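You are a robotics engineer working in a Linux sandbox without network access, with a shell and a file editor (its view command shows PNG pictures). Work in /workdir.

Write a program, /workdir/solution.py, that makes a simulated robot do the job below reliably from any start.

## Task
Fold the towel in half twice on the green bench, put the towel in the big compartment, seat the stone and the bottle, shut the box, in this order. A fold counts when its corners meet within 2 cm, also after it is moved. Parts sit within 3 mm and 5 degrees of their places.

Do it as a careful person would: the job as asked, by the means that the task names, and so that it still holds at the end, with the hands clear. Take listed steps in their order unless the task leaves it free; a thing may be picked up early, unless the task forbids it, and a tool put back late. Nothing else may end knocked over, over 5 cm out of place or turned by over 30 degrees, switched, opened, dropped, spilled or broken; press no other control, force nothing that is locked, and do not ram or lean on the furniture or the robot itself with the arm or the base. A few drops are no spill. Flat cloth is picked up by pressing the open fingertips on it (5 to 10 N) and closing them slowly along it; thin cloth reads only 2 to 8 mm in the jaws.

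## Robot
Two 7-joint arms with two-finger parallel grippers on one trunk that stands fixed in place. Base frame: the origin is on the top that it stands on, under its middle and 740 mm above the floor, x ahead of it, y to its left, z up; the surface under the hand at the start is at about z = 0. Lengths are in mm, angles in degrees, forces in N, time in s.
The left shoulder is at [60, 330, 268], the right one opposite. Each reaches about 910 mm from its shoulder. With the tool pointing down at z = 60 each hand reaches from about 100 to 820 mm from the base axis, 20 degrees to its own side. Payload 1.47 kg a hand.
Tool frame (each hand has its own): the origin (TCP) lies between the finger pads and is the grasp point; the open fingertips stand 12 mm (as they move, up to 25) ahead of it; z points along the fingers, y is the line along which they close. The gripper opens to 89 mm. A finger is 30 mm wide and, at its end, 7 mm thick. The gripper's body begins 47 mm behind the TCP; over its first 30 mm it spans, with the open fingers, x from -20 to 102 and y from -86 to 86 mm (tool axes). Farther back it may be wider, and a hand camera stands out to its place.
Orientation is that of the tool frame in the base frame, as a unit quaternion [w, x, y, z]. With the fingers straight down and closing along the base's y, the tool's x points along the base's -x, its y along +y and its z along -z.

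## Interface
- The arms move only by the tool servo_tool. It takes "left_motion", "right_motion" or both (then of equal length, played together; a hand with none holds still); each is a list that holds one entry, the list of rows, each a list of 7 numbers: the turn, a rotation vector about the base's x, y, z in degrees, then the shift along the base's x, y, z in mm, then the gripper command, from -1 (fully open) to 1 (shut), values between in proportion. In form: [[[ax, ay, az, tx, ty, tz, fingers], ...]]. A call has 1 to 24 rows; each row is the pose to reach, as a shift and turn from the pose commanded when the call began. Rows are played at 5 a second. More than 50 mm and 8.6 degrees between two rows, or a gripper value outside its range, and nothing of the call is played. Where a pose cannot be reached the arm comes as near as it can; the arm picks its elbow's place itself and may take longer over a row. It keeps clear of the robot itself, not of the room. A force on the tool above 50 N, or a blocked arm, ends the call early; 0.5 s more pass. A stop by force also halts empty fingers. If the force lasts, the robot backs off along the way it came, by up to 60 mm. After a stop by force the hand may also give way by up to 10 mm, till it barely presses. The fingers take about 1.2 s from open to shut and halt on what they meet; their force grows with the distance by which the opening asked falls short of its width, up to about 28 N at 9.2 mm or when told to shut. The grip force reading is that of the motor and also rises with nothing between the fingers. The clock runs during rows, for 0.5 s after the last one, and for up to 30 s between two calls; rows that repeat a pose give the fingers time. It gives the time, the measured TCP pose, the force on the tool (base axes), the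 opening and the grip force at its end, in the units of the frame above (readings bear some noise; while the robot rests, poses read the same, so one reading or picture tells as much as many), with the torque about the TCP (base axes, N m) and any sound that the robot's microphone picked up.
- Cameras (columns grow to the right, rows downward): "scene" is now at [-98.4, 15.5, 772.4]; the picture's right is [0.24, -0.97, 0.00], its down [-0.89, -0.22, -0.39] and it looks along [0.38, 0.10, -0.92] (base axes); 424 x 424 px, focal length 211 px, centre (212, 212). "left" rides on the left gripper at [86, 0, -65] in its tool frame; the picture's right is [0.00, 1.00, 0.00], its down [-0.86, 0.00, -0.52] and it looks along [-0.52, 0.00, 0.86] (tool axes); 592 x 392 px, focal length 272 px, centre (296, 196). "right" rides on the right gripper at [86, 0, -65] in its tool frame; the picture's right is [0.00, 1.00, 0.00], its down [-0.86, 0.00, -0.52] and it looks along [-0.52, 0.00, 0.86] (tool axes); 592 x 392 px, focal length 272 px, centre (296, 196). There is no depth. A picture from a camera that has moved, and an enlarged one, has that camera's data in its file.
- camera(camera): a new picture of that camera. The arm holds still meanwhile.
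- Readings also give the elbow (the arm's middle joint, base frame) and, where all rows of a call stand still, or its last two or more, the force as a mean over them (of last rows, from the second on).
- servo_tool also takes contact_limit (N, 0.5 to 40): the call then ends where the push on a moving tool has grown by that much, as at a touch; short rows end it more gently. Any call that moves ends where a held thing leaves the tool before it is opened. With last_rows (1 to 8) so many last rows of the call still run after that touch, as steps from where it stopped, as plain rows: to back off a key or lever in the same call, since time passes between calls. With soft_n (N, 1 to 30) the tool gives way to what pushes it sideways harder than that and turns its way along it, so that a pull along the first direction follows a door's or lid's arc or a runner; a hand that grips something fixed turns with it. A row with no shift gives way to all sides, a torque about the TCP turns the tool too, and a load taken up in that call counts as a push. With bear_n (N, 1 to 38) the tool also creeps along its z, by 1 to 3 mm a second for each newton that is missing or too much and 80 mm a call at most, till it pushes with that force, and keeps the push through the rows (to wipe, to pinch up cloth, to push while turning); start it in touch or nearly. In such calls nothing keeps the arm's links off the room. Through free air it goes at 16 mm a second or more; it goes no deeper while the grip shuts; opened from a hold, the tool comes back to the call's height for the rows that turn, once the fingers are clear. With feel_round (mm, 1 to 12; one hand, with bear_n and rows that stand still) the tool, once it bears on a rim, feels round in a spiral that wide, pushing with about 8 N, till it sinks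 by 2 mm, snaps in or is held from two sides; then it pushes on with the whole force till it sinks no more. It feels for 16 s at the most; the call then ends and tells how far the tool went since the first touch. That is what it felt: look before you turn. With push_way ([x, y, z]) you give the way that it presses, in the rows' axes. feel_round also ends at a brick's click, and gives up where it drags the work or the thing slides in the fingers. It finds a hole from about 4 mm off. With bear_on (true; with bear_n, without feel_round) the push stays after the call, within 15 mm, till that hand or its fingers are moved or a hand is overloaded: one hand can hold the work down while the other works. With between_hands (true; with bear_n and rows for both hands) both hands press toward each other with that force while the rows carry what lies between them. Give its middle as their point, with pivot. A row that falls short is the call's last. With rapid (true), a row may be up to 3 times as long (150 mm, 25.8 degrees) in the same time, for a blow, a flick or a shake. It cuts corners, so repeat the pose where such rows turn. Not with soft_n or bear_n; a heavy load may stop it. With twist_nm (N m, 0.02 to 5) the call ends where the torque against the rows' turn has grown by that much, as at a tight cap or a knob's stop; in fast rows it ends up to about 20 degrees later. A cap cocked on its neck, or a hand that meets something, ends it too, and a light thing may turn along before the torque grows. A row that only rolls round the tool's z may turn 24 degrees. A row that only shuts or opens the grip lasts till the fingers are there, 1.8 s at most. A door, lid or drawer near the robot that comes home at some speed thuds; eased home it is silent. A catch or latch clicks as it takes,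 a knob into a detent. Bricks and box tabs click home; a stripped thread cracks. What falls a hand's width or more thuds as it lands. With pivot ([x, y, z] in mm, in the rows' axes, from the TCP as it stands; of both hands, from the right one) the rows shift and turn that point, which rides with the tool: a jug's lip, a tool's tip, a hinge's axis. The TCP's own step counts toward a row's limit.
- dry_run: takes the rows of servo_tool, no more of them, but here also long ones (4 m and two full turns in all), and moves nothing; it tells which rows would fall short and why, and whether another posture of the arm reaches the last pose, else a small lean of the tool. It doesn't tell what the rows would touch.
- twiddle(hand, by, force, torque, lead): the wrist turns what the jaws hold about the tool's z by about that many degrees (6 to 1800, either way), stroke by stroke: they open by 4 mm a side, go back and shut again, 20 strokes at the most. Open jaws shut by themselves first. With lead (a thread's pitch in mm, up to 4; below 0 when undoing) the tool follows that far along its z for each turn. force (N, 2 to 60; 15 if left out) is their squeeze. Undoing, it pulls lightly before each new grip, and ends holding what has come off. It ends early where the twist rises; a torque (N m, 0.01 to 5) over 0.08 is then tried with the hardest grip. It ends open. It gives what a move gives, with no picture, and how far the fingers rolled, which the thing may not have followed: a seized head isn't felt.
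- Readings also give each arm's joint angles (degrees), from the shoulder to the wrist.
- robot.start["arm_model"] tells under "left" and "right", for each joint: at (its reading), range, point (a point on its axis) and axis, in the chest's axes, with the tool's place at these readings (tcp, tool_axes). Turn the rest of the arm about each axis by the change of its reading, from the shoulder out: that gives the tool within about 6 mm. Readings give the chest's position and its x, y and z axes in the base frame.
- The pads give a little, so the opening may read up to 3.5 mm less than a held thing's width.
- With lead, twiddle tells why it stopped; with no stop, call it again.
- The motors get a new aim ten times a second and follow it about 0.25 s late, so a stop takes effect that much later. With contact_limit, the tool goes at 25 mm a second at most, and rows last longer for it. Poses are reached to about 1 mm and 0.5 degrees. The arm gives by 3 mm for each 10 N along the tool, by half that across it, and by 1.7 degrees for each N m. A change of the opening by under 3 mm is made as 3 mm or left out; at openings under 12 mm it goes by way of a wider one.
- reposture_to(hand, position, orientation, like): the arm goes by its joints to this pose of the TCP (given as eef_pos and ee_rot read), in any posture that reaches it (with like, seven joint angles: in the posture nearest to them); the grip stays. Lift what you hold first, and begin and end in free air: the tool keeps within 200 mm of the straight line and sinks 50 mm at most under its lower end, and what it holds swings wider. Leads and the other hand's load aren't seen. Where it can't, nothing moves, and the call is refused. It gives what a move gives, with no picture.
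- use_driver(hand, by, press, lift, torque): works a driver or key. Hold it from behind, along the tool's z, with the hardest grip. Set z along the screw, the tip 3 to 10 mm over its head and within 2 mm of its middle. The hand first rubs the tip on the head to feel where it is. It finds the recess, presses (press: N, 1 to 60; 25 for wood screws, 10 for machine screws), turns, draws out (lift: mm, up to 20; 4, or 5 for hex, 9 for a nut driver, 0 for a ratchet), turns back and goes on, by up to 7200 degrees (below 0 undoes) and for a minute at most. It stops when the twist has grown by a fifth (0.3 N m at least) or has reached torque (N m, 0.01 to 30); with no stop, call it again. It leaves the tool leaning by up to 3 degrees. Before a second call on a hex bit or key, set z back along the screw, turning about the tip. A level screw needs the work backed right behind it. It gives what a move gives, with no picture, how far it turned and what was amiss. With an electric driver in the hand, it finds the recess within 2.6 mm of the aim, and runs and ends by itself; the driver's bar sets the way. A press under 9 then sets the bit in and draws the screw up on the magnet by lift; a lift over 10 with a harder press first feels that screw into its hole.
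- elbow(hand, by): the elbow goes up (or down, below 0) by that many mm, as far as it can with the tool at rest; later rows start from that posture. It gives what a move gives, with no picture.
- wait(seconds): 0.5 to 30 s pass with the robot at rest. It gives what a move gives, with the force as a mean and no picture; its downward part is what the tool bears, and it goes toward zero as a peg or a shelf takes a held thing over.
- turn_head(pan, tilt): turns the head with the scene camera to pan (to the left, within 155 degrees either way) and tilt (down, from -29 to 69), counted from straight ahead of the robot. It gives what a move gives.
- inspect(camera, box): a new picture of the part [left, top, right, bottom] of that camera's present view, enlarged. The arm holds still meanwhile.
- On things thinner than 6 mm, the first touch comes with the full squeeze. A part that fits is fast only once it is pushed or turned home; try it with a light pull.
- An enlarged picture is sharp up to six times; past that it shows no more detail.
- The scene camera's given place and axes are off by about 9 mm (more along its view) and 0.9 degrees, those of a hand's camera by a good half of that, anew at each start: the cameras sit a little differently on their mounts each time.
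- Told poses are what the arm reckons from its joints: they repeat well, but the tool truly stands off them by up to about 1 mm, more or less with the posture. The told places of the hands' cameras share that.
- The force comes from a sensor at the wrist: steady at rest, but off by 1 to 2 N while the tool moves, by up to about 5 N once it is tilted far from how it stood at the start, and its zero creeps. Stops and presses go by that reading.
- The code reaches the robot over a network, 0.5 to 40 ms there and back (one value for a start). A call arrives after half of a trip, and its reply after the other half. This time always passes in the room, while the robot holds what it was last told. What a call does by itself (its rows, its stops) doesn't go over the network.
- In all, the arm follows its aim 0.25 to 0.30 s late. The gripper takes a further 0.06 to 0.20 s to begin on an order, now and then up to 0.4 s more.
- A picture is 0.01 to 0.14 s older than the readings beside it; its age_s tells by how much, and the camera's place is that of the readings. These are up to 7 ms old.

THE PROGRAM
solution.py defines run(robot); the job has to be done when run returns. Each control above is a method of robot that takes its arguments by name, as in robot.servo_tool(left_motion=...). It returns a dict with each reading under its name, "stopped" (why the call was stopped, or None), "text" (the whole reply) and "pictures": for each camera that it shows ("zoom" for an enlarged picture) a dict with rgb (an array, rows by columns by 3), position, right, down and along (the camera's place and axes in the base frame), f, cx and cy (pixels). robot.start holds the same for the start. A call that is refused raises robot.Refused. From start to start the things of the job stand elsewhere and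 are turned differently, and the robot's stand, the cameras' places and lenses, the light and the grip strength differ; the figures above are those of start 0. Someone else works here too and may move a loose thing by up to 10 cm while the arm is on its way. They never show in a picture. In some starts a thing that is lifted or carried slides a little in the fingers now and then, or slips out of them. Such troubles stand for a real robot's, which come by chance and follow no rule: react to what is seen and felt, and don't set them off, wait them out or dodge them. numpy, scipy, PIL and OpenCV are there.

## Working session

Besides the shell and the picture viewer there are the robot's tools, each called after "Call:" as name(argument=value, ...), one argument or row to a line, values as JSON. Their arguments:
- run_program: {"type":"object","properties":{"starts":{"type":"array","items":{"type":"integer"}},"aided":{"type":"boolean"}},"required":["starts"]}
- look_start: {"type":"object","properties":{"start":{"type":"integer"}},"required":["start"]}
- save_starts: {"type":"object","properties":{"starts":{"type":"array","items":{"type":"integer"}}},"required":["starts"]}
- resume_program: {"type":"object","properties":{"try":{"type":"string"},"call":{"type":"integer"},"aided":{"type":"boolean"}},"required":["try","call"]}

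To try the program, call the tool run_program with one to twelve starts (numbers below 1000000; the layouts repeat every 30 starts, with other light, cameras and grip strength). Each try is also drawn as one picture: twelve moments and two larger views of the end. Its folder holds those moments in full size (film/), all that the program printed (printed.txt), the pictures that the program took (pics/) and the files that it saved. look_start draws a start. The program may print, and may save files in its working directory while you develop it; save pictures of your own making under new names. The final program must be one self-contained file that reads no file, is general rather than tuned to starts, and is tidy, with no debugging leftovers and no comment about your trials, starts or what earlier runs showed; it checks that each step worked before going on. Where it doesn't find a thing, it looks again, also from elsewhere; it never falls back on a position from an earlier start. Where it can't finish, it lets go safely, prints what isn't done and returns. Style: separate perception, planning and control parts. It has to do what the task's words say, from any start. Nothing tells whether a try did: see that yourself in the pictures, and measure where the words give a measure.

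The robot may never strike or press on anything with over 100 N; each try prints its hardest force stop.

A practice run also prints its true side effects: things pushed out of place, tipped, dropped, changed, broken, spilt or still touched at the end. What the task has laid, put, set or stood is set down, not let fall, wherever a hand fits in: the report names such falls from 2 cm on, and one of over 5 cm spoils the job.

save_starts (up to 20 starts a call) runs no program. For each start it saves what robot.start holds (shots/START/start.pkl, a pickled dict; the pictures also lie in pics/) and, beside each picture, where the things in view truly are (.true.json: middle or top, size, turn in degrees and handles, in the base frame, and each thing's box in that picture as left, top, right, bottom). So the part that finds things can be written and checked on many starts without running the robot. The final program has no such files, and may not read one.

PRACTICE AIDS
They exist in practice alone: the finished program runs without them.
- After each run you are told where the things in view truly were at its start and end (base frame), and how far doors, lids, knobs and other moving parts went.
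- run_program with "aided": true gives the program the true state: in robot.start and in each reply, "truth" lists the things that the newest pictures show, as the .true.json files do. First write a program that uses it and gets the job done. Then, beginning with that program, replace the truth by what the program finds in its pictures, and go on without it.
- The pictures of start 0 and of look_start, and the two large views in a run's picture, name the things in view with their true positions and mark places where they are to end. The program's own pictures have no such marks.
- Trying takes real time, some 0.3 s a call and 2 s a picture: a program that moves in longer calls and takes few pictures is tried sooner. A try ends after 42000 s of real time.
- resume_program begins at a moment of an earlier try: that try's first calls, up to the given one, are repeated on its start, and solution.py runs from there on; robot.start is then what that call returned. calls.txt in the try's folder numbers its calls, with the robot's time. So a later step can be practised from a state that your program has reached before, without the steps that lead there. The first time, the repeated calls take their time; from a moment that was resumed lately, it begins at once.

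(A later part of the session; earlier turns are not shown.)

```bash
cd /workdir && sed -n 1,150p src/h_control.py; sed -n 245,345p src/g_strokes.py
```

```text
# ======================================================================================
# Control
# ======================================================================================

class Arms:
    """Moves the arms and keeps the last readings and the commanded poses."""

    ROWS_PER_CALL = 21

    def __init__(self, robot):
        self.robot = robot
        self.reply = robot.start
        self.aim = {hand: self.pose(hand) for hand in HANDS}
        self.opening = {hand: min(self.width(hand) + 0.1, FULL_OPENING) for hand in HANDS}
        self.refused = []

    def pose(self, hand):
        w, x, y, z = self.reply[f"{hand}_ee_rot"]
        return Pose(np.array(self.reply[f"{hand}_eef_pos"], float), Rotation.from_quat([x, y, z, w]).as_matrix())

    def joints(self, hand):
        return np.array(self.reply[f"{hand}_joint angles"], float) * JOINT_SIGNS[hand]

    def width(self, hand):
        return float(self.reply[f"{hand}_grip_width"])

    def holds_cloth(self, hand):
        return self.opening[hand] < 1 and self.width(hand) > 0.8

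    def force(self, hand):
        return np.array(self.reply[f"{hand}_wrist_force"], float)

    def load(self, hand):
        """The force on the tool and the moment about its origin, in N and N mm."""
        return np.array([self.reply[f"{hand}_wrist_force"], self.reply[f"{hand}_moment"]], float) * [[1], [1000]]

    def _rows(self, hand, poses, openings):
        """The rows for these poses; a hand that has fallen behind catches up over several of them."""
        aim, last, rows = self.aim[hand], self.aim[hand], []
        for pose, opening in zip(poses, openings):
            shift, swing = pose.point - last.point, turn_vector(pose.axes @ last.axes.T)
            part = 1 / max(1.0, norm(shift) / 49.0, norm(swing) / 8.5)
            last = Pose(last.point + part * shift, turn_matrix(part * swing) @ last.axes)
            rows.append([*turn_vector(last.axes @ aim.axes.T), *(last.point - aim.point), np.clip(1 - 2 * opening / FULL_OPENING, -1, 1)])
        return [np.array(rows).tolist()]

    def play(self, paths, openings=None, lenient=False, **options):
        """Plays a list of poses for each given hand. Returns whether a touch that was asked for ended it.

        With `lenient` the hands go on when something leaves their fingers or they fall a little short of a pose.
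        """
        count = max(len(path) for path in paths.values())
        paths = {hand: list(path) + [path[-1]] * (count - len(path)) for hand, path in paths.items()}
        grips = {hand: np.broadcast_to((openings or self.opening)[hand], count) for hand in paths}
        first = 0
        while first < count:
            part = slice(first, min(first + self.ROWS_PER_CALL, count))
            motions = {f"{hand}_motion": self._rows(hand, paths[hand][part], grips[hand][part]) for hand in paths}
            try:
                self.reply = self.robot.servo_tool(**motions, **options)
            except self.robot.Refused as refusal:
                raise Trouble(f"a move was refused: {refusal}")
            stopped = self.reply["stopped"] or ""
            hitch = re.search(r"row (\d+).*left the tool", stopped) if stopped else re.search(r"out of reach.*?row (\d+)", self.reply["text"])
            first = min(first + max(int(hitch[1]), 1), part.stop) if hitch else part.stop
            for hand in paths:
                self.opening[hand] = float(grips[hand][first - 1])
                lost = stopped or hitch or "bear_n" in options or "soft_n" in options
                self.aim[hand] = self.pose(hand) if lost else paths[hand][first - 1]
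            if "as much as was asked" in stopped or "feel_round" in options:
                return True
            near = all(norm(self.pose(hand).point - paths[hand][first - 1].point) < (80 if stopped else 30) for hand in paths)
            if (stopped or hitch) and not (lenient and hitch and near):
                raise Trouble(stopped or "out of reach")
        return False

    def move(self, goals, step=45.0, settle=0, **options):
        """Takes the given hands on straight ways to their goals, all arriving together."""
        count = max(len(straight(self.aim[hand], goal, step)) for hand, goal in goals.items())
        return self.play({hand: straight(self.aim[hand], goal, count=count) + [goal] * settle
                          for hand, goal in goals.items()}, **options)

    def shift(self, hand, shift, **options):
        return self.move({hand: self.aim[hand].shifted(shift)}, **options)

    def settle(self, hand, goal):
        """Moves to `goal` and takes up what the arm falls short of it."""
        self.move({hand: goal}, settle=1)
        pose = self.pose(hand)
        self.move({hand: Pose(2 * goal.point - pose.point, goal.axes @ pose.axes.T @ goal.axes)}, settle=1)

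    def grip(self, openings, rows=1):
        ramps = {hand: np.linspace(self.opening[hand], opening, rows + 1)[1:] for hand, opening in openings.items()}
        self.play({hand: [self.aim[hand]] * rows for hand in openings}, ramps, lenient=True)

    def open(self, hand):
        if self.opening[hand] < FULL_OPENING - 0.5:
            self.grip({hand: FULL_OPENING})

    def reposture(self, hand, joints):
        pose = arm_chain(hand, joints)[2]
        x, y, z, w = Rotation.from_matrix(pose.axes).as_quat()
        try:
            self.reply = self.robot.reposture_to(hand=hand, position=pose.point.tolist(), orientation=[w, x, y, z],
                                                 like=(joints * JOINT_SIGNS[hand]).tolist())
        except self.robot.Refused as refusal:
            self.refused.append((hand, joints))
            raise Trouble(f"a posture was refused: {refusal}")
        arrived = norm(self.pose(hand).point - pose.point) < 4.0
        self.aim[hand] = pose if arrived else self.pose(hand)
        if self.reply["stopped"] or not arrived:
            raise Trouble(self.reply["stopped"] or "the arm did not reach its posture")

    def wait(self, seconds):
        self.reply = self.robot.wait(seconds=seconds)


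class Eyes:
    """Takes the pictures and learns how the cameras sit on their mounts."""

    def __init__(self, arms):
        self.arms = arms
        self.mounts = {name: [] for name in (*HANDS, "scene")}
        self.last = {}

    def _view(self, name, picture):
        mount = np.median(self.mounts[name], axis=0) if self.mounts[name] else np.zeros(6)
        return View(picture, mount, self.last[name].bench_tint if name in self.last else None)

    def look(self, name):
        view = self._view(name, self.arms.robot.camera(camera=name)["pictures"][name])
        if name in HANDS and self.arms.width(name) > FULL_OPENING - 1 and len(self.mounts[name]) < 7:
            mount = hand_camera_mount(view, self.arms.pose(name), self.arms.width(name))
            if mount is not None:
                self.mounts[name].append(mount)
                view = view.mounted(np.median(self.mounts[name], axis=0))
        self.last[name] = view
        return view

    def turn_head(self, pan, tilt):
        self.arms.reply = self.arms.robot.turn_head(pan=float(pan), tilt=tilt)
        return self.look("scene")

    def enlarge(self, name, points):
        """A new picture of that part of a camera's last view in which these points lie."""
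        whole = self.last[name]
        pixels, size = whole.project(points), np.array(whole.rgb.shape[1::-1])
        sides = size * min((np.ptp(pixels, axis=0) / size).max(), 1.0)
    size = np.ptp(np.percentile(towel.seen_from(middle), (8, 92), axis=0), axis=0)
    excess = size - (HALF_SIDE, stroke.width)
    note("folded?", excess, towel.area / size.prod())
    if (excess > 22).any() or (excess < -22).any() or not 0.9 < towel.area / size.prod() < 1.06:
        return []
    if stroke.kind == "flip":
        return [stowing_hold(towel.square_corner(placed(middle, size[0] / 2, -stroke.side * size[1] / 2, 135 * stroke.side)))]
    tips = {end: towel.square_corner(placed(middle, -size[0] / 2, end * size[1] / 2, -45 * end))[:2] for end in (1, -1)}
    holds = [flipping_hold(np.r_[tips[end], heading(tips[-end] - tips[end])], end, norm(tips[1] - tips[-1])) for end in tips]
    return [replace(hold, bites=[placed(bite, towel.edge_ahead(bite, 15.0) + BITE_DEPTH) for bite in hold.bites]) for hold in holds]


def arm_margin(hand, joints, room, opening):
    """How far a working arm is from its limits and from the room."""
    tool = arm_chain(hand, joints)[2]
    prisms = [prism for prism in (*room.prisms.values(), *FEET[:2], *FEET[4:]) if (tool.point[..., 2] < prism.height + 100).any()]
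    points = gripper_points(opening)
    from_shoulder = (norm(arm_spheres(hand, joints) - SHOULDER[other(hand)]) - SPHERE_RADII).min(-1)
    return np.min([3 * (joint_slack(joints) - 3), reach_slack(joints) - 3, room_gap(hand, joints, room.walls) - 13,
                   3 * things_gap(tool, points, prisms), things_gap(tool, points, FEET[2:4]) - 21,
                   np.nan_to_num(from_shoulder - 148), 2 * np.nan_to_num(80 - np.abs(joints[..., 4]))], axis=0)


def pair_margin(joints):
    """How far the working arms are from each other, or the one from the resting other."""
    gap = arms_gap({**{hand: resting_posture(hand) for hand in HANDS}, **joints})
    return 5 * (gap - 4) if len(joints) == 2 else 2 * (gap - 33)


def poise(stance, frames, height, tilts, room, opening=3.0):
    """Tilts each jaw at its frames so as to give its arm most room. Returns the states, the margins and the windings.

    A winding counts the full turns by which a wrist differs from its jaw's facing; it cannot change on the way.
    """
    frames = np.array(frames)
    states = np.concatenate([frames, np.broadcast_to([height, 0.0], frames.shape[:2] + (2,))], -1)
    joints, margins = np.full(frames.shape[:2] + (7,), np.nan), np.full(frames.shape[:2], -99.0)
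    for (index, jaw), tilt in itertools.product(enumerate(stance), tilts):
        tight = np.flatnonzero((margins[index] < 25) & (margins[:index] > 0).all(0))
        trial = upright_posture(jaw.hand, jaw.pose(np.c_[states[index, tight, :4], np.full(len(tight), tilt)], opening))
        tight, trial = tight[np.isfinite(trial[:, 0])], trial[np.isfinite(trial[:, 0])]
        margin = arm_margin(jaw.hand, trial, room, opening)
        better = margin > margins[index, tight] + 4
        states[index, tight[better], 4] = tilt
        joints[index, tight[better]], margins[index, tight[better]] = trial[better], margin[better]
    margin = np.minimum(margins.min(0), pair_margin({jaw.hand: postures for jaw, postures in zip(stance, joints)}))
    return states, margin, windings(stance, states, joints)


def windings(stance, states, joints):
    turns = [(posture[..., 0] - posture[..., 6] - state[..., 2] + (90 - jaw.twist) * jaw.side + 180) / 360
             for jaw, state, posture in zip(stance, states, joints)]
    return np.nan_to_num(np.round(turns)).astype(int)


def tightness(margin):
    """The cost of working with so little room."""
    return np.where(margin > 0, 100 / (np.clip(margin, 0, 40) + 4), np.inf)


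def glide(states, step):
    """Closely spaced states of the jaws through the given ones; two jaws turn about their middle."""
    rows = []
    for start, goal in zip(states, states[1:]):
        turned = (goal - start)[:, 2].mean()
        middles = start[:, :2].mean(0), goal[:, :2].mean(0)
        spokes = start[:, :2] - middles[0], (goal[:, :2] - middles[1]) @ turn(2, turned)[:2, :2]
        length = norm((goal - start)[:, [0, 1, 3]].mean(0)) + abs(np.radians(turned)) * norm(spokes).max() + norm(spokes[1] - spokes[0]).max()
        for part in np.linspace(0, 1, int(max(length / step, norm((goal - start)[:, [2, 4]]).max() / 7)) + 2)[1:]:
            state = start + (goal - start) * part
            state[:, :2] = state[:, :2].mean(0) + (spokes[0] + (spokes[1] - spokes[0]) * part) @ turn(2, -turned * part)[:2, :2]
            rows.append(state)
    return np.array(rows)


def way_margin(stance, joints, states, room, opening=3.0):
    """The least margin of the arms as they follow the jaws through these states."""
    rows = glide(states, 45.0)
    postures = {jaw.hand: follow(jaw.hand, joints[jaw.hand], jaw.pose(rows[:, index], opening)) for index, jaw in enumerate(stance)}
    return min([pair_margin(postures).min()] + [arm_margin(hand, postures[hand], room, opening).min() for hand in postures])


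def postures_at(stance, state):
    return {jaw.hand: upright_posture(jaw.hand, jaw.pose(own)) for jaw, own in zip(stance, state)}


@dataclass
class Course:
    """A planned stroke: the jaws' states from the bite till they hang at the station, and from there till they let go.

    A pinch ends at a `meeting` of the hands, from which the course `sequel` goes on.
    """
    stroke: Stroke
    stance: tuple
    station: np.ndarray
    carry: list
    lay: list
    cost: float
    meeting: Meeting = None
    sequel: "Course" = None
```

```bash
cd /workdir && sed -n '112,127p' runs/164_start3/calls.txt | cut -c1-260; cat dev/tail.py | head -60; grep -h "bitten" runs/1[0-9][0-9]_start*/log.txt | grep -oE "\([0-9.]+, [0-9.]+\)" | tr -d '(),' | sort -n | awk '{k=sprintf("%.1f",$1); a[k]=a[k]" "int($2)} END{for(k in a) if (k+0<5.1) print k":"a[k]}' | sort -n | cut -c1-150
```

```text
112 170.5 s servo_tool
113 170.5 s camera
114 178.9 s servo_tool
115 180.1 s servo_tool
116 183.6 s servo_tool
117 184.8 s turn_head
118 184.8 s camera
119 188.3 s reposture_to
120 189.3 s servo_tool
121 191.8 s reposture_to
122 193.3 s servo_tool
123 193.3 s inspect
124 194.9 s servo_tool
125 201.2 s servo_tool
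126 207.8 s servo_tool
127 209.1 s servo_tool
import sys, time, pickle, traceback, functools
np.set_printoptions(precision=1, suppress=True, linewidth=220)
_S = dict(t0=time.time(), truth={}, n=0, place=None, calls=0)
def note(*a):
    p = _S['place']
    with open('log.txt', 'a') as f: print(f"[{_S['calls']} {p.arms.reply['time'] if p else 0:.0f}s]", *[round(float(x), 2) if isinstance(x, (float, np.floating)) else x for x in a], file=f)
class Spy:
    def __init__(s, r): s.r = r; s.start = r.start; s.Refused = r.Refused
    def __getattr__(s, k):
        def call(**kw):
            _S['calls'] += 1
            out = getattr(s.r, k)(**kw)
            for t in out.get('truth') or []: _S['truth'][t['name']] = t
            if out['stopped'] and 'as much as' not in out['stopped']: note('STOP', k, out['stopped'])
            for l in out['text'].split('\n'):
                if 'sound' in l or 'thud' in l or 'heard' in l or 'reach' in l: note('TEXT', l)
            if k in ('camera', 'inspect'):
                p = _S['place']; pic = list(out['pictures'].values())[0]; m = p.eyes.mounts[kw['camera']]
                pickle.dump(dict(pic=pic, cam=kw['camera'], mount=np.median(m, 0) if m else np.zeros(6), truth=out.get('truth'), tool={h: (p.arms.pose(h).point, p.arms.pose(h).axes, p.arms.width(h)) for h in HANDS}), open(f"v{_S['calls']:03d}.pkl", 'wb'))
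                pk = _S.get('packer')
                if pk and pk.name and out.get('truth'):
                    t = [t for t in out['truth'] if t['name'] == NAMES[pk.name]]
                    if t:
                        t = t[0]; c = pk.held.pose.outward([0, 0, t['size'][2] / 2])
                        note('INHAND', pk.name, (np.array(t['centre']) - c) @ p.arms.pose(pk.hand).axes, 'yaw', 0 if pk.name == 'bottle' else wrap(t['yaw'] - pk.held.yaw, 180), 'tilt', t['tilt'], 'w', p.arms.width(pk.hand))
            return out
        return call
NAMES = {'box': 'cleaning kit box', 'lid': 'kit box lid', 'stone': 'oilstone', 'bottle': 'dropper bottle'}
def brief(x):
    if isinstance(x, Thing): return f"{x.name}@{x.pose.point} {x.yaw:.1f}{'' if x.upright else ' lying'}"
    if isinstance(x, Carry): return f"carry {x.hand} to {x.goal.point} worth {x.worth:.0f}"
    if isinstance(x, (tuple, list)): return '(' + ','.join(brief(y) for y in x) + ')'
    if isinstance(x, (float, np.floating)): return f'{x:.2f}'
    if isinstance(x, (str, int, bool, np.bool_, np.ndarray)) or x is None: return str(x)
    return '.'
def trace(owner, name):
    f = owner[name] if isinstance(owner, dict) else getattr(owner, name)
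    @functools.wraps(f)
    def g(*a, **k):
        t = time.process_time(); out = f(*a, **k); note(name, *[x for x in a if isinstance(x, str)], '->', brief(out), f'cpu {time.process_time()-t:.1f}'); return out
    owner.__setitem__(name, g) if isinstance(owner, dict) else setattr(owner, name, g)
def _init(s, *a):
    Exception.__init__(s, *a); note('TROUBLE', *a); _S.setdefault('troubles', []).append(str(a[0])[:60])
Trouble.__init__ = _init
0.0: 18 19
1.6: 24 27
1.9: 21 27 28 28
2.0: 21 28 28
2.1: 7
2.3: 12 16 21 21 21 22 22 24 24 24 25 27 28 28
2.4: 21 22 22 22 22 23 23 23 23 27 27 27 27 27 27 28 28 28 28 28 28 28 28 28 8 8
2.5: 11 28
2.6: 20 20 21 21
2.7: 10 4 5 7 7 9
2.8: 22 22 6 8
2.9: 10 21 24 24 27 27 27 3 3 4 4 4 4 5 5 5 6 6 6 7 7 7 8 8 8 9
3.1: 2 2 21 21 24 3 3 3 4
3.2: 2 22 22 22 24 27 27 3 3 3 3 3 3 3 3 4 4 4 5 6 7 9
3.5: 10 27 28 3
3.6: 2 23 28 3 3 4 4 4 4 4 4 4 5
3.9: 2
4.0: 27 27 3 3 4 4 7 8
4.1: 23 3 4 5 7 8
4.3: 24 3 4
4.4: 22 3 4
4.5: 17 3 6 6
4.8: 18 2 4 4 4 4 6
```

```bash
cd /workdir && cat dev/ed.py dev/b.sh; grep -n "def tip_length" -A5 src/*.py; grep -n "class HemGauge" -A45 src/d_towel.py; grep -n "def travel" -A22 src/h_control.py; grep -n "def go\b" -A16 src/h_control.py; cat runs/164_start3/printed.txt | head -3
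```

```text
def sub(path, old, new):
    path='/workdir/src/'+path if '/' not in path else path
    s=open(path).read(); assert s.count(old)==1, (path, old[:60], s.count(old)); open(path,'w').write(s.replace(old,new))
def between(path, start, end, new):
    path='/workdir/src/'+path if '/' not in path else path
    s=open(path).read(); assert s.count(start)==1,(path,start,s.count(start)); i=s.index(start); j=s.index(end,i+1) if end else len(s)
    open(path,'w').write(s[:i]+new+s[j:])
python3 dev/build.py dev/tail.py dev/hooks.py "$@"
src/a_head.py:109:def tip_length(opening):
src/a_head.py-110-    """How far the fingertips stand ahead of the tool's origin; the fingers swing on links of 55 mm."""
src/a_head.py-111-    return np.sqrt(55.0 ** 2 - (opening / 2 - 9.0) ** 2) - 30.0
src/a_head.py-112-
src/a_head.py-113-
src/a_head.py-114-@dataclass
169:class HemGauge:
170-    """Tells from views of a hand's side how deep a hem runs between its nearly shut fingers."""
171-
172-    def __init__(self, view, tool):
173-        """Finds the near fingertip, as a grey block with cloth on three sides; `fit` is near 1 if it is clearly seen."""
174-        pattern = np.ones((49, 18), np.float32)
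175-        pattern[6:43, 6:] = -1
176-        fits = cv2.matchTemplate(self._cloth(view, tool), pattern / pattern.size, cv2.TM_CCORR)[:, 10:30]
177-        self.row, self.column = np.add(np.unravel_index(fits.argmax(), fits.shape), (43, 16))
178-        self.fit = fits.max()
179-
180-    @staticmethod
181-    def _cloth(view, tool):
182-        """The plane between the fingers in millimetres, from ahead of their tips backwards: 1 for cloth, -1 for grey."""
183-        ahead, aside = np.meshgrid(np.arange(50.0, -45.0, -1), np.arange(-50.0, 45.0))
184-        pixels = view.project(tool.outward(np.stack([aside, 0 * aside, ahead], -1)))
185-        return np.clip(6 * (view.sample(view.colours[..., 0], pixels) - 0.52), -1, 1)
186-
187-    def depth(self, view, tool):
188-        """How much of the far finger the cloth hides."""
189-        strip = self._cloth(view, tool)[self.row + 3:self.row + 12, self.column:].mean(0)
190-        return float(np.r_[0, np.cumsum(strip)].argmax())
190:    def travel(self, hand, pose, load=None):
191-        joints = upright_posture(hand, pose)
192-        if joint_slack(joints) < 0:
193-            raise Trouble(f"the {hand} arm cannot take that pose")
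194-        self.go(hand, joints, load)
195-
196-    def rise(self, *hands):
197-        """Takes the hands up from the bench, round whatever part of the robot is over them."""
198-        for _ in range(3):
199-            low = {hand: self.arms.aim[hand].at(125.0) for hand in hands if self.arms.aim[hand].point[2] < 115.0}
200-            try:
201-                return low and self.arms.move(low)
202-            except Trouble:
203-                for hand in low:
204-                    self._give_way(hand)
205-
206-    def rest(self, *hands):
207-        """Takes the hands out of the way; where one is in the other's way, it parts them first."""
208-        self.rise(*hands)
209-        order = sorted(hands, key=lambda hand: norm(self.arms.aim[hand].point - SHOULDER[hand]))
210-        for tries_left in range(5, -1, -1):
211-            try:
212-                for hand in order:
174:    def go(self, hand, joints, load=None):
175-        arms = self.arms
176-        room = self.room.without(load.name) if load else self.room
177-        points = arms.pose(hand).inward(load.skin) if load else None
178-
179-        def gap_of(postures):
180-            return posture_gap(hand, postures, room, arms.joints(other(hand)), arms.width(hand), points)
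181-
182-        if np.abs(joints - arms.joints(hand)).max() > 1.0:
183-            route = find_route(hand, arms.joints(hand), joints, gap_of, room)
184-            if route is None:
185-                arms.refused.append((hand, joints))
186-                raise Trouble(f"no clear way for the {hand} arm")
187-            for posture in route:
188-                arms.reposture(hand, posture)
189-
190-    def travel(self, hand, pose, load=None):
Not done: fold the towel and put it in the box; seat the stone; seat the bottle; shut the box (the towel is not in view).
shift|!corner of T was not caught|spread|spread|spread|!corner of T was not caught|!T is not in view|!T is not in view|!T is not in view|!T is not in view|!T is not in view|!T is not in view|!T is not in view|309|22|min
```

```bash
cd /workdir && python3 - <<'E'
import sys; sys.path.insert(0,'dev')
from ed import *
sub('g_strokes.py','''    def taking(self, out):
        return self.pose(self.holder, out, 15.0, 90.0, -90.0)
''','''    def taking(self, out, inward=0.0, up=0.0):
        return self.pose(self.holder, out, 15.0, 90.0, -90.0).shifted((-self.hem * inward, 0.0, up))
''')
sub('i_unfurl.py','''        arms.grip({holder: 40.0})
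''','''        arms.grip({holder: 48.0})
''')
sub('i_unfurl.py','''        self._move({holder: meeting.taking(8.0)}, 10.0)
        arms.grip({holder: 14.0}, rows=3)
''','''        self._move({holder: meeting.taking(4.0, 5.0, 3.0)}, 10.0)
        arms.play({holder: [meeting.taking(*key) for key in np.linspace((4.0, 5.0, 3.0), (9.0, -1.0, 0.0), 6)[[0, 0, 0, 1, 2, 3, 4, 5]]]},
                  {holder: (38.0, 28.0, 20.0, 15.0, 10.0, 5.0, 5.0, 5.0)}, lenient=True)
''')
E
cat > dev/e60.py <<'E'
import os
START = int(os.getcwd().split('start')[-1].split('/')[0]) if 'start' in os.getcwd() else -1
VARS = {1: (50, 42), 2: (45, 30), 3: (45, 40), 4: (60, 56)}
PINCH_ROOM, _o = VARS.get(START // 30, (50, 42)); BITES['pinch'] = Rub(_o, 0.0, 0.2 if START // 30 == 1 else 0.0, 0.3, 8.0)
_u0 = Unfurler.unfurl
def _u1(s):
    try: HIST.append(_u0(s))
    except Trouble: pass
    raise TimeoutError
Unfurler.unfurl = _u1
Folder.let_go = (lambda f0: lambda s: None if sys.exc_info()[0] is TimeoutError else f0(s))(Folder.let_go)
_peek0 = peek
def peek(tag, m):
    _peek0(tag, m)
    if tag == 'offer': scene_at(m.top - [0, 0, 20], 55, 'top')
_run1 = run
def run(robot): HIST.append((os.getcwd()[-14:], PINCH_ROOM, _o)); _run1(robot)
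E
sh dev/b.sh dev/cloth.py dev/e60.py; cat dev/var.py | head -5
```

```text
VAR=90.
```

Call:
run_program(
  starts=[34,36,37,64,66,67,94,96,97,124,126,127],
  aided=true,
)

```text
start 34: the program ran to its end; ended at 187 s after 113 calls; force stops 0; side effects: shop towel is still touched; picture: runs/165_start34/film.png
truly, at the start (base frame, mm): towel middle [258.0, -100.0, 17.0], its own corners [[274.0, -101.0, 1.0], [311.0, -44.0, 6.0], [302.0, -35.0, 6.0], [199.0, -192.0, 1.0]], 26% lying open; green bench top [172.0, -148.0, 0.0], turned 93.0 degrees; big compartment top [274.0, 177.0, 6.0], turned -132.0 degrees; cleaning kit box middle [297.0, 156.0, 31.0], turned -132.0 degrees; oilstone middle [435.0, -209.0, 13.0], turned 27.0 degrees; dropper bottle middle [230.0, -328.0, 23.0], turned -27.0 degrees; kit box lid middle [255.0, -597.0, 20.0], turned 80.0 degrees
truly, at the end (base frame, mm): towel middle [410.0, -93.0, 278.0], its own corners [[407.0, -105.0, 189.0], [432.0, -50.0, 83.0], [405.0, -160.0, 228.0], [380.0, -99.0, 463.0]], 15% lying open; green bench top [172.0, -148.0, 0.0], turned 93.0 degrees; big compartment top [274.0, 177.0, 6.0], turned -132.0 degrees; cleaning kit box middle [297.0, 156.0, 31.0], turned -132.0 degrees; dropper bottle middle [230.0, -328.0, 23.0], turned -27.0 degrees; kit box lid middle [255.0, -597.0, 20.0], turned 80.0 degrees
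('ns/165_start34', 50, 42)|!corner of T was not caught|387|5|min

start 36: the program ran to its end; ended at 187 s after 128 calls; force stops 0; side effects: shop towel is still touched; picture: runs/165_start36/film.png
truly, at the start (base frame, mm): towel middle [362.0, -228.0, 15.0], its own corners [[379.0, -208.0, 1.0], [401.0, -161.0, 12.0], [402.0, -211.0, 26.0], [313.0, -344.0, 1.0]], 28% lying open; green bench top [199.0, -209.0, 0.0], turned 96.0 degrees; big compartment top [193.0, 124.0, 6.0], turned -162.0 degrees; cleaning kit box middle [203.0, 95.0, 31.0], turned -162.0 degrees; oilstone middle [477.0, -340.0, 13.0], turned -31.0 degrees; dropper bottle middle [473.0, -469.0, 23.0], turned -20.0 degrees; kit box lid middle [307.0, -517.0, 20.0], turned 172.0 degrees
truly, at the end (base frame, mm): towel middle [401.0, -83.0, 299.0], its own corners [[350.0, -90.0, 223.0], [416.0, -27.0, 109.0], [357.0, -92.0, 229.0], [387.0, -85.0, 464.0]], 12% lying open; green bench top [199.0, -209.0, 0.0], turned 96.0 degrees; big compartment top [193.0, 124.0, 6.0], turned -162.0 degrees; cleaning kit box middle [203.0, 95.0, 31.0], turned -162.0 degrees; dropper bottle middle [473.0, -469.0, 23.0], turned -20.0 degrees; kit box lid middle [312.0, -610.0, 20.0], turned 112.0 degrees
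('ns/165_start36', 50, 42)|!corner of T was not caught|361|6|min

start 37: the program ran to its end; ended at 170 s after 105 calls; force stops 0; side effects: shop towel is still touched; picture: runs/165_start37/film.png
truly, at the start (base frame, mm): towel middle [245.0, 151.0, 14.0], its own corners [[224.0, 144.0, 1.0], [199.0, 108.0, 24.0], [198.0, 90.0, 19.0], [312.0, 257.0, 1.0]], 29% lying open; green bench top [304.0, 104.0, 0.0], turned -94.0 degrees; big compartment top [284.0, -271.0, 6.0], turned -39.0 degrees; cleaning kit box middle [303.0, -247.0, 31.0], turned -39.0 degrees; oilstone middle [70.0, 151.0, 13.0], turned 37.0 degrees; kit box lid middle [407.0, 464.0, 20.0], turned -141.0 degrees
truly, at the end (base frame, mm): towel middle [389.0, 1.0, 281.0], its own corners [[401.0, 24.0, 232.0], [384.0, -57.0, 84.0], [390.0, 94.0, 201.0], [390.0, 29.0, 500.0]], 15% lying open; green bench top [304.0, 104.0, 0.0], turned -94.0 degrees; big compartment top [284.0, -271.0, 6.0], turned -39.0 degrees; cleaning kit box middle [303.0, -247.0, 31.0], turned -39.0 degrees; oilstone middle [70.0, 151.0, 13.0], turned 37.0 degrees; dropper bottle middle [163.0, 443.0, 23.0], turned 67.0 degrees; kit box lid middle [407.0, 464.0, 20.0], turned -141.0 degrees
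('ns/165_start37', 50, 42)|{'left': (18.0, 12.0), 'right': (3.0, 23.0)}|425|7|min

start 64: the program ran to its end; ended at 211 s after 136 calls; force stops 0; side effects: shop towel is still touched; picture: runs/165_start64/film.png
truly, at the start (base frame, mm): towel middle [258.0, -100.0, 17.0], its own corners [[274.0, -101.0, 1.0], [311.0, -44.0, 6.0], [302.0, -35.0, 6.0], [199.0, -192.0, 1.0]], 26% lying open; green bench top [172.0, -148.0, 0.0], turned 93.0 degrees; big compartment top [274.0, 177.0, 6.0], turned -132.0 degrees; cleaning kit box middle [297.0, 156.0, 31.0], turned -132.0 degrees; oilstone middle [435.0, -209.0, 13.0], turned 27.0 degrees; dropper bottle middle [230.0, -328.0, 23.0], turned -27.0 degrees; kit box lid middle [255.0, -597.0, 20.0], turned 80.0 degrees
truly, at the end (base frame, mm): towel middle [391.0, -121.0, 278.0], its own corners [[370.0, -96.0, 228.0], [431.0, -165.0, 81.0], [390.0, -21.0, 202.0], [390.0, -94.0, 500.0]], 14% lying open; green bench top [172.0, -148.0, 0.0], turned 93.0 degrees; big compartment top [274.0, 177.0, 6.0], turned -132.0 degrees; cleaning kit box middle [297.0, 156.0, 31.0], turned -132.0 degrees; oilstone middle [-49.0, -584.0, 13.0], turned -104.0 degrees; dropper bottle middle [230.0, -328.0, 23.0], turned -27.0 degrees; kit box lid middle [255.0, -597.0, 20.0], turned 80.0 degrees
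('ns/165_start64', 45, 30)|!stone is not in fingers|{'left': (19.0, 12.333333333333332), 'right': (3.0, 23.0)}|427|7|min

start 66: the program ran to its end; ended at 173 s after 111 calls; force stops 0; side effects: shop towel is still touched; picture: runs/165_start66/film.png
truly, at the start (base frame, mm): towel middle [362.0, -228.0, 15.0], its own corners [[379.0, -208.0, 1.0], [401.0, -161.0, 12.0], [402.0, -211.0, 26.0], [313.0, -344.0, 1.0]], 28% lying open; green bench top [199.0, -209.0, 0.0], turned 96.0 degrees; big compartment top [193.0, 124.0, 6.0], turned -162.0 degrees; cleaning kit box middle [203.0, 95.0, 31.0], turned -162.0 degrees; oilstone middle [477.0, -340.0, 13.0], turned -31.0 degrees; dropper bottle middle [473.0, -469.0, 23.0], turned -20.0 degrees; kit box lid middle [307.0, -517.0, 20.0], turned 172.0 degrees
truly, at the end (base frame, mm): towel middle [413.0, -90.0, 279.0], its own corners [[413.0, -61.0, 224.0], [422.0, -139.0, 84.0], [389.0, -30.0, 192.0], [383.0, -64.0, 464.0]], 15% lying open; green bench top [199.0, -209.0, 0.0], turned 96.0 degrees; big compartment top [193.0, 124.0, 6.0], turned -162.0 degrees; cleaning kit box middle [203.0, 95.0, 31.0], turned -162.0 degrees; dropper bottle middle [473.0, -469.0, 23.0], turned -20.0 degrees; kit box lid middle [307.0, -517.0, 20.0], turned 172.0 degrees
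('ns/165_start66', 45, 30)|!corner of T was not caught|389|6|min

start 67: the program ran to its end; ended at 150 s after 86 calls; force stops 0; side effects: shop towel is still touched; picture: runs/165_start67/film.png
truly, at the start (base frame, mm): towel middle [245.0, 151.0, 14.0], its own corners [[224.0, 144.0, 1.0], [199.0, 108.0, 24.0], [198.0, 90.0, 19.0], [312.0, 257.0, 1.0]], 29% lying open; green bench top [304.0, 104.0, 0.0], turned -94.0 degrees; big compartment top [284.0, -271.0, 6.0], turned -39.0 degrees; cleaning kit box middle [303.0, -247.0, 31.0], turned -39.0 degrees; oilstone middle [70.0, 151.0, 13.0], turned 37.0 degrees; kit box lid middle [407.0, 464.0, 20.0], turned -141.0 degrees
truly, at the end (base frame, mm): towel middle [394.0, 29.0, 298.0], its own corners [[363.0, 54.0, 222.0], [421.0, 83.0, 100.0], [322.0, -73.0, 274.0], [386.0, 28.0, 462.0]], 14% lying open; green bench top [304.0, 104.0, 0.0], turned -94.0 degrees; big compartment top [284.0, -271.0, 6.0], turned -39.0 degrees; cleaning kit box middle [303.0, -247.0, 31.0], turned -39.0 degrees; oilstone middle [70.0, 151.0, 13.0], turned 37.0 degrees; kit box lid middle [407.0, 464.0, 20.0], turned -141.0 degrees
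('ns/165_start67', 45, 30)|!corner of T was not caught|368|5|min

start 94: the program ran to its end; ended at 177 s after 101 calls; force stops 0; side effects: shop towel is still touched; picture: runs/165_start94/film.png
truly, at the start (base frame, mm): towel middle [258.0, -100.0, 17.0], its own corners [[274.0, -101.0, 1.0], [311.0, -44.0, 6.0], [302.0, -35.0, 6.0], [199.0, -192.0, 1.0]], 26% lying open; green bench top [172.0, -148.0, 0.0], turned 93.0 degrees; big compartment top [274.0, 177.0, 6.0], turned -132.0 degrees; cleaning kit box middle [297.0, 156.0, 31.0], turned -132.0 degrees; oilstone middle [435.0, -209.0, 13.0], turned 27.0 degrees; dropper bottle middle [230.0, -328.0, 23.0], turned -27.0 degrees; kit box lid middle [255.0, -597.0, 20.0], turned 80.0 degrees
truly, at the end (base frame, mm): towel middle [403.0, -93.0, 282.0], its own corners [[396.0, -70.0, 207.0], [443.0, -65.0, 84.0], [380.0, -171.0, 233.0], [392.0, -115.0, 466.0]], 14% lying open; green bench top [172.0, -148.0, 0.0], turned 93.0 degrees; big compartment top [274.0, 177.0, 6.0], turned -132.0 degrees; cleaning kit box middle [297.0, 156.0, 31.0], turned -132.0 degrees; oilstone middle [-35.0, -574.0, 13.0], turned -18.0 degrees; dropper bottle middle [230.0, -328.0, 23.0], turned -27.0 degrees; kit box lid middle [255.0, -597.0, 20.0], turned 80.0 degrees
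('ns/165_start94', 45, 40)|!corner of T was not caught|389|6|min

start 96: the program ran to its end; ended at 224 s after 143 calls; force stops 0; side effects: shop towel is still touched; picture: runs/165_start96/film.png
truly, at the start (base frame, mm): towel middle [362.0, -228.0, 15.0], its own corners [[379.0, -208.0, 1.0], [401.0, -161.0, 12.0], [402.0, -211.0, 26.0], [313.0, -344.0, 1.0]], 28% lying open; green bench top [199.0, -209.0, 0.0], turned 96.0 degrees; big compartment top [193.0, 124.0, 6.0], turned -162.0 degrees; cleaning kit box middle [203.0, 95.0, 31.0], turned -162.0 degrees; oilstone middle [477.0, -340.0, 13.0], turned -31.0 degrees; dropper bottle middle [473.0, -469.0, 23.0], turned -20.0 degrees; kit box lid middle [307.0, -517.0, 20.0], turned 172.0 degrees
truly, at the end (base frame, mm): towel middle [389.0, -60.0, 279.0], its own corners [[390.0, -172.0, 209.0], [389.0, -3.0, 81.0], [420.0, -104.0, 234.0], [390.0, -86.0, 500.0]], 16% lying open; green bench top [199.0, -209.0, 0.0], turned 96.0 degrees; big compartment top [193.0, 124.0, 6.0], turned -162.0 degrees; cleaning kit box middle [203.0, 95.0, 31.0], turned -162.0 degrees; oilstone middle [22.0, -641.0, 13.0], turned -76.0 degrees; dropper bottle middle [473.0, -469.0, 23.0], turned -20.0 degrees; kit box lid middle [296.0, -609.0, 20.0], turned 111.0 degrees
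('ns/165_start96', 45, 40)|{'right': (19.0, 12.333333333333332), 'left': (3.0, 23.0)}|427|8|min

start 97: the program ran to its end; ended at 160 s after 88 calls; force stops 0; side effects: shop towel is still touched; picture: runs/165_start97/film.png
truly, at the start (base frame, mm): towel middle [245.0, 151.0, 14.0], its own corners [[224.0, 144.0, 1.0], [199.0, 108.0, 24.0], [198.0, 90.0, 19.0], [312.0, 257.0, 1.0]], 29% lying open; green bench top [304.0, 104.0, 0.0], turned -94.0 degrees; big compartment top [284.0, -271.0, 6.0], turned -39.0 degrees; cleaning kit box middle [303.0, -247.0, 31.0], turned -39.0 degrees; oilstone middle [70.0, 151.0, 13.0], turned 37.0 degrees; kit box lid middle [407.0, 464.0, 20.0], turned -141.0 degrees
truly, at the end (base frame, mm): towel middle [405.0, 28.0, 281.0], its own corners [[384.0, 38.0, 203.0], [435.0, 77.0, 86.0], [329.0, -34.0, 232.0], [389.0, 2.0, 465.0]], 15% lying open; green bench top [304.0, 104.0, 0.0], turned -94.0 degrees; big compartment top [284.0, -271.0, 6.0], turned -39.0 degrees; cleaning kit box middle [303.0, -247.0, 31.0], turned -39.0 degrees; oilstone middle [70.0, 151.0, 13.0], turned 37.0 degrees; kit box lid middle [407.0, 464.0, 20.0], turned -141.0 degrees
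('ns/165_start97', 45, 40)|!corner of T was not caught|389|6|min

start 124: the program ran to its end; ended at 159 s after 98 calls; force stops 0; side effects: none; picture: runs/165_start124/film.png
truly, at the start (base frame, mm): towel middle [258.0, -100.0, 17.0], its own corners [[274.0, -101.0, 1.0], [311.0, -44.0, 6.0], [302.0, -35.0, 6.0], [199.0, -192.0, 1.0]], 26% lying open; green bench top [172.0, -148.0, 0.0], turned 93.0 degrees; big compartment top [274.0, 177.0, 6.0], turned -132.0 degrees; cleaning kit box middle [297.0, 156.0, 31.0], turned -132.0 degrees; oilstone middle [435.0, -209.0, 13.0], turned 27.0 degrees; dropper bottle middle [230.0, -328.0, 23.0], turned -27.0 degrees; kit box lid middle [255.0, -597.0, 20.0], turned 80.0 degrees
truly, at the end (base frame, mm): towel middle [254.0, -103.0, 15.0], its own corners [[274.0, -101.0, 1.0], [311.0, -44.0, 5.0], [300.0, -45.0, 6.0], [179.0, -180.0, 1.0]], 26% lying open; green bench top [172.0, -148.0, 0.0], turned 93.0 degrees; big compartment top [274.0, 177.0, 6.0], turned -132.0 degrees; cleaning kit box middle [297.0, 156.0, 31.0], turned -132.0 degrees; oilstone middle [-32.0, -618.0, 13.0], turned -18.0 degrees; dropper bottle middle [230.0, -328.0, 23.0], turned -27.0 degrees; kit box lid middle [255.0, -597.0, 20.0], turned 80.0 degrees
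('s/165_start124', 60, 56)|!T is not in fingers|190|4|min

start 126: the program ran to its end; ended at 211 s after 140 calls; force stops 0; side effects: shop towel is still touched; picture: runs/165_start126/film.png
truly, at the start (base frame, mm): towel middle [362.0, -228.0, 15.0], its own corners [[379.0, -208.0, 1.0], [401.0, -161.0, 12.0], [402.0, -211.0, 26.0], [313.0, -344.0, 1.0]], 28% lying open; green bench top [199.0, -209.0, 0.0], turned 96.0 degrees; big compartment top [193.0, 124.0, 6.0], turned -162.0 degrees; cleaning kit box middle [203.0, 95.0, 31.0], turned -162.0 degrees; oilstone middle [477.0, -340.0, 13.0], turned -31.0 degrees; dropper bottle middle [473.0, -469.0, 23.0], turned -20.0 degrees; kit box lid middle [307.0, -517.0, 20.0], turned 172.0 degrees
truly, at the end (base frame, mm): towel middle [393.0, -61.0, 287.0], its own corners [[380.0, -72.0, 214.0], [411.0, -17.0, 91.0], [397.0, -120.0, 214.0], [385.0, -103.0, 467.0]], 16% lying open; green bench top [199.0, -209.0, 0.0], turned 96.0 degrees; big compartment top [193.0, 124.0, 6.0], turned -162.0 degrees; cleaning kit box middle [203.0, 95.0, 31.0], turned -162.0 degrees; dropper bottle middle [473.0, -469.0, 23.0], turned -20.0 degrees; kit box lid middle [298.0, -616.0, 20.0], turned 112.0 degrees
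('s/165_start126', 60, 56)|!hem of T was not caught|387|8|min

start 127: the program ran to its end; ended at 135 s after 80 calls; force stops 0; side effects: shop towel is still touched; picture: runs/165_start127/film.png
truly, at the start (base frame, mm): towel middle [245.0, 151.0, 14.0], its own corners [[224.0, 144.0, 1.0], [199.0, 108.0, 24.0], [198.0, 90.0, 19.0], [312.0, 257.0, 1.0]], 29% lying open; green bench top [304.0, 104.0, 0.0], turned -94.0 degrees; big compartment top [284.0, -271.0, 6.0], turned -39.0 degrees; cleaning kit box middle [303.0, -247.0, 31.0], turned -39.0 degrees; oilstone middle [70.0, 151.0, 13.0], turned 37.0 degrees; kit box lid middle [407.0, 464.0, 20.0], turned -141.0 degrees
truly, at the end (base frame, mm): towel middle [399.0, 23.0, 307.0], its own corners [[374.0, 53.0, 239.0], [457.0, -9.0, 114.0], [309.0, 20.0, 247.0], [384.0, 17.0, 463.0]], 15% lying open; green bench top [304.0, 104.0, 0.0], turned -94.0 degrees; big compartment top [284.0, -271.0, 6.0], turned -39.0 degrees; cleaning kit box middle [303.0, -247.0, 31.0], turned -39.0 degrees; oilstone middle [70.0, 151.0, 13.0], turned 37.0 degrees; kit box lid middle [407.0, 464.0, 20.0], turned -141.0 degrees
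('s/165_start127', 60, 56)|!corner of T was not caught|357|5|min
```

```bash
cd /workdir && cat > dev/ho.py <<'E'
import sys,glob,re,cv2,numpy as np
ims=[]
for d in sorted(sum([glob.glob(f'runs/{r}_start*') for r in sys.argv[1:]],[]),key=lambda d:(d.split('_')[0],int(d.split('start')[1]))):
    L=[re.sub(r'^\[.*?\] ','',l.strip()) for l in open(d+'/log.txt') if re.search(r'bitten|PEEK|clamp|entered|lost|FLAP',l)]
    print(d[5:].replace('start',''),' | '.join(L).replace('PEEK ','').replace('  ',' ').replace('  ',' ')[:260])
    for t in ('offer','top'):
        for f in sorted(glob.glob(f'{d}/f*_{t}.png'))[:1]:
            im=cv2.imread(f); cv2.putText(im,d[5:].replace('start',''),(160,20),0,.6,(0,255,255)); ims.append(im)
ims+=[0*ims[0]]*(-len(ims)%6)
cv2.imwrite('dev/m.png',np.vstack([np.hstack(ims[i:i+6]) for i in range(0,len(ims),6)]))
E
python3 dev/ho.py 165
```

```text
165_34 bitten [(2.7, 3.7)] | offer 3 [-5.8 2.8 26.5] | clamp right 3.1
165_36 bitten [(2.7, 6.1)] | offer 3 [-4.6 -1.1 24.4] | clamp left 2.4
165_37 bitten [(2.2, 27.3)] | offer 3 [-1.9 12.9 24.6] | clamp right 1.9 | taken 3 [ -5.3 -0.5 -17.8] | hang 3 [ -5.6 -0.2 -18.6] | entered -8.0 0.87 2.0 59 28 5.2 | clamp left 1.9 | ran 2 [-16.2 -0.1 -20.4]
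165_64 bitten [(2.4, 27.7)] | offer 3 [-3.2 15.9 25.1] | clamp right 1.9 | taken 3 [ -2.6 0. -19.7] | hang 3 [ -3.1 -0.2 -20.4] | entered -8.0 0.87 6.0 56 20 4.8 | clamp left 1.9 | ran 2 [-16.1 0.1 -16.9]
165_66 bitten [(2.8, 8.4)] | offer 3 [ -2.2 -22.5 18.3] | clamp left 2.8
165_67 bitten [(2.3, 27.9)] | offer 3 [-5.3 0.7 14. ] | clamp right 3.9
165_94 bitten [(2.8, 6.7)] | offer 3 [-1.6 18.4 24.1] | clamp right 4.8
165_96 bitten [(2.8, 11.0)] | offer 3 [ -1.9 -13.6 26.3] | clamp left 2.0 | taken 3 [ -2.7 -0.1 -19. ] | hang 3 [ -2.8 -0.3 -19.3] | entered -8.0 0.83 1.0 56 27 4.4 | clamp right 2.0 | ran 0 [-11.7 -0.3 -23.5]
165_97 bitten [(3.0, 6.6)] | offer 3 [-0.8 17.5 23.3] | clamp right 3.7
165_124 bitten [(7.3, 5.6)]
165_126 bitten [(4.4, 3.3)] | offer 3 [-8. 20.1 30.7] | clamp left 2.0 | taken 3 [ -6.4 -14.1 0.6] | hang 3 [-8.5 -7.2 15.7] | entered -8.0 0.85 12.0 58 24 4.8 | entered 2.0 0.87 2.0 58 25 5.2 | lost False 7:1 | hang 3 [-8. -6.2 16.7] | entered -8.0 0.86 13.0 58 25 3.
165_127 bitten [(3.6, 26.5)] | offer 3 [ -4. -10.2 25.4] | clamp right 4.8
```

View /workdir/dev/m.png

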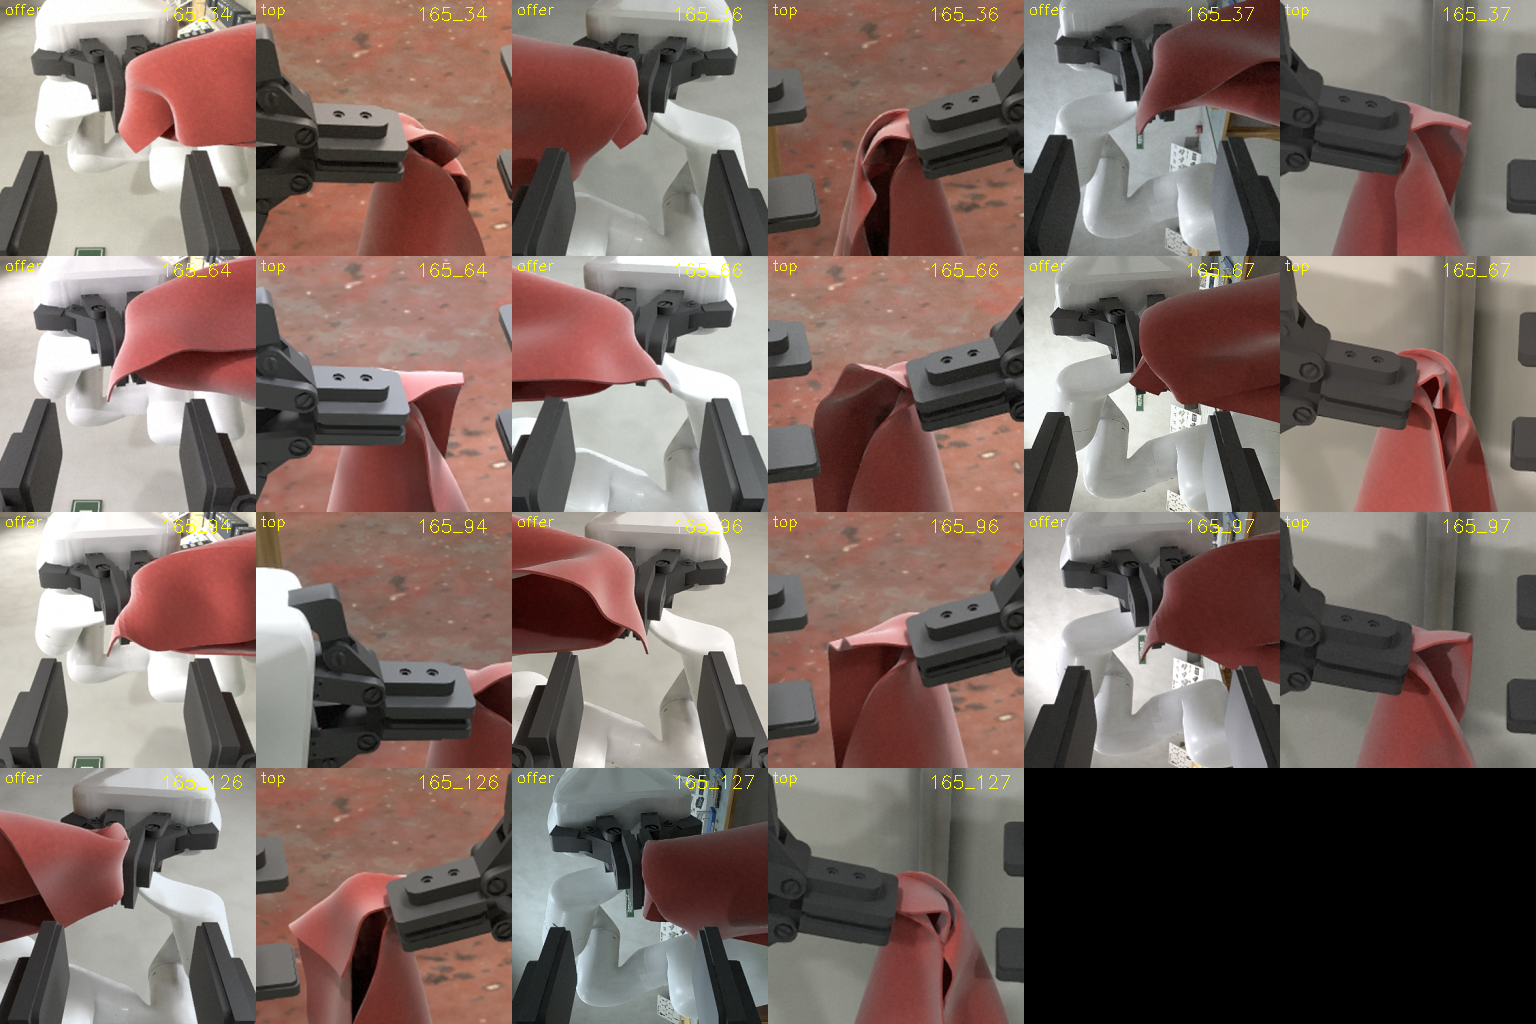

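```bash
cd /workdir && cat dev/air.py; grep -n "def gripper_points" -A16 src/*.py | cut -d- -f3-; grep -n "def arms_gap" -B1 -A12 src/*.py | cut -d- -f3-; grep -n "def upright_posture" -A4 src/e_arm.py; grep -n "RANGE\|LIMITS" src/e_arm.py | head -3;  grep -n "def tool_axes" -A5 src/a_head.py
cat > dev/e61.py <<'E'
import os
START = int(os.getcwd().split('start')[-1].split('/')[0]) if 'start' in os.getcwd() else -1
VARS = {1: (50, 42), 2: (45, 30)}
PINCH_ROOM, _o = VARS.get(START // 30, (50, 42)); BITES['pinch'] = Rub(_o, 0.0, 0.2 if START // 30 == 1 else 0.0, 0.3, 8.0)
_st0 = Stroke.stances.fget
Stroke.stances = property(lambda s: [(Jaw(h, -s.side),) for h in HANDS] if s.kind == 'pinch' else _st0(s))
def _u1(s):
    m, arms, r = s.meeting, s.arms, s.runner
    s.eyes.turn_head(m.top[1] / 8, 46.0)
    s.place.travel(r, m.pose(r, 0, 20, 85))
    keep(s.place, meeting=vars(m))
    def show(tag):
        arms.play({r: [arms.aim[r]] * 4})
        snap(r, [156, 90, 436, 370], tag); scene_at(m.top - [0, 0, 40], 65, 'top')
        t = arms.pose(r); K = KK(); i = norm(K - t.point).argmin(); note('FLAP', i, t.inward(K[i]) - [0, 0, 24.5])
    show('offer')
    raise TimeoutError
Unfurler.unfurl = _u1
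Folder.let_go = (lambda f0: lambda s: None if sys.exc_info()[0] is TimeoutError else f0(s))(Folder.let_go)
Folder._clear = lambda *a: None
E
sh dev/b.sh dev/cloth.py dev/e61.py
```

```text
from off import *
def SG(hand): return 1 if hand == 'left' else -1
def hp(hand, tip, lean=0., roll=0., turned=0.):
    a = tool_axes(SG(hand) * (90 + turned), lean) @ turn(2, SG(hand) * roll); return Pose(np.array(tip, float) * [1, SG(hand), 1] - 24.5 * a[:, 2], a)
walls=[(np.array([613.,0]),np.array([-1.,0])),(np.array([-156.,0]),np.array([1.,0]))]
def mg(h,q): return np.minimum(np.minimum(room_gap(h,q,walls),3*joint_slack(q)),reach_slack(q))
src/e_arm.py:27:def gripper_points(opening):
    """Points on the skin of the fingers, their linkage, the gripper's body and its camera, in tool axes."""
    tip, half = tip_length(opening), opening / 2
    side = [(14, half + 6, tip), (15, half + 12.5, tip - 10), (15, half + 12.5, tip - 28), (15, half + 15, tip - 45),
            (12, half + 30, tip - 54), (12, 50 + 0.4 * opening, -38), (26, 50, -47), (26, 0, -47)]
    points = [(x * sx, y * sy, z) for x, y, z in side for sx in (-1, 0, 1) for sy in (-1, 1)]
    points += [(x, y, -49) for x in (70, 102) for y in (-16, 16)]
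    return np.stack([np.stack(np.broadcast_arrays(*point, tip)[:3], -1) for point in points], -2)


def arm_chain(hand, joints):
    """Origins and axes of the seven joints, and the tool's pose, for any array of postures."""
    joints = np.asarray(joints, float)
    origin, frame = np.broadcast_to(SHOULDER[hand], joints.shape[:-1] + (3,)), np.eye(3)
    origins, frames = [], []
    for index in range(7):
        frame = frame @ turn(2 - index % 2, joints[..., index])

src/e_arm.py:102:def arms_gap(joints):
    left, right = (arm_spheres(hand, joints[hand]) for hand in HANDS)
    squares = (left ** 2).sum(-1)[..., None] + (right ** 2).sum(-1)[..., None, :] - 2 * left @ np.swapaxes(right, -1, -2)
    gaps = np.sqrt(np.abs(squares)) - (SPHERE_RADII[:, None] + SPHERE_RADII)
    return np.nan_to_num(gaps.min((-1, -2)), nan=-99.0)


def room_gap(hand, joints, walls):
    """Least distance of the arm from the walls (point, inward normal) and from the robot's fixed parts."""
    spheres = arm_spheres(hand, joints)
    gaps = [((spheres[..., :2] - point) @ normal - SPHERE_RADII).min(-1) for point, normal in walls]
    for foot, head, radius in POSTS:
        rod = np.subtract(head, foot)
55:def upright_posture(hand, pose):
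56-    """Joint angles with the elbow straight up for any array of poses; NaN where the arm is too short."""
57-    point = np.asarray(pose.point, float)
58-    ahead = np.broadcast_to(pose.axes[..., 2], point.shape)
59-    flange = point - 247.0 * ahead - SHOULDER[hand]
104:def tool_axes(yaw, pitch=0.0, roll=0.0):
105-    """Fingers down with the camera on the side opposite to `yaw`; a positive pitch leans the wrist that way too."""
106-    return turn(2, yaw) @ turn(0, roll) @ turn(1, pitch) @ FINGERS_DOWN
107-
108-
109-def tip_length(opening):
```

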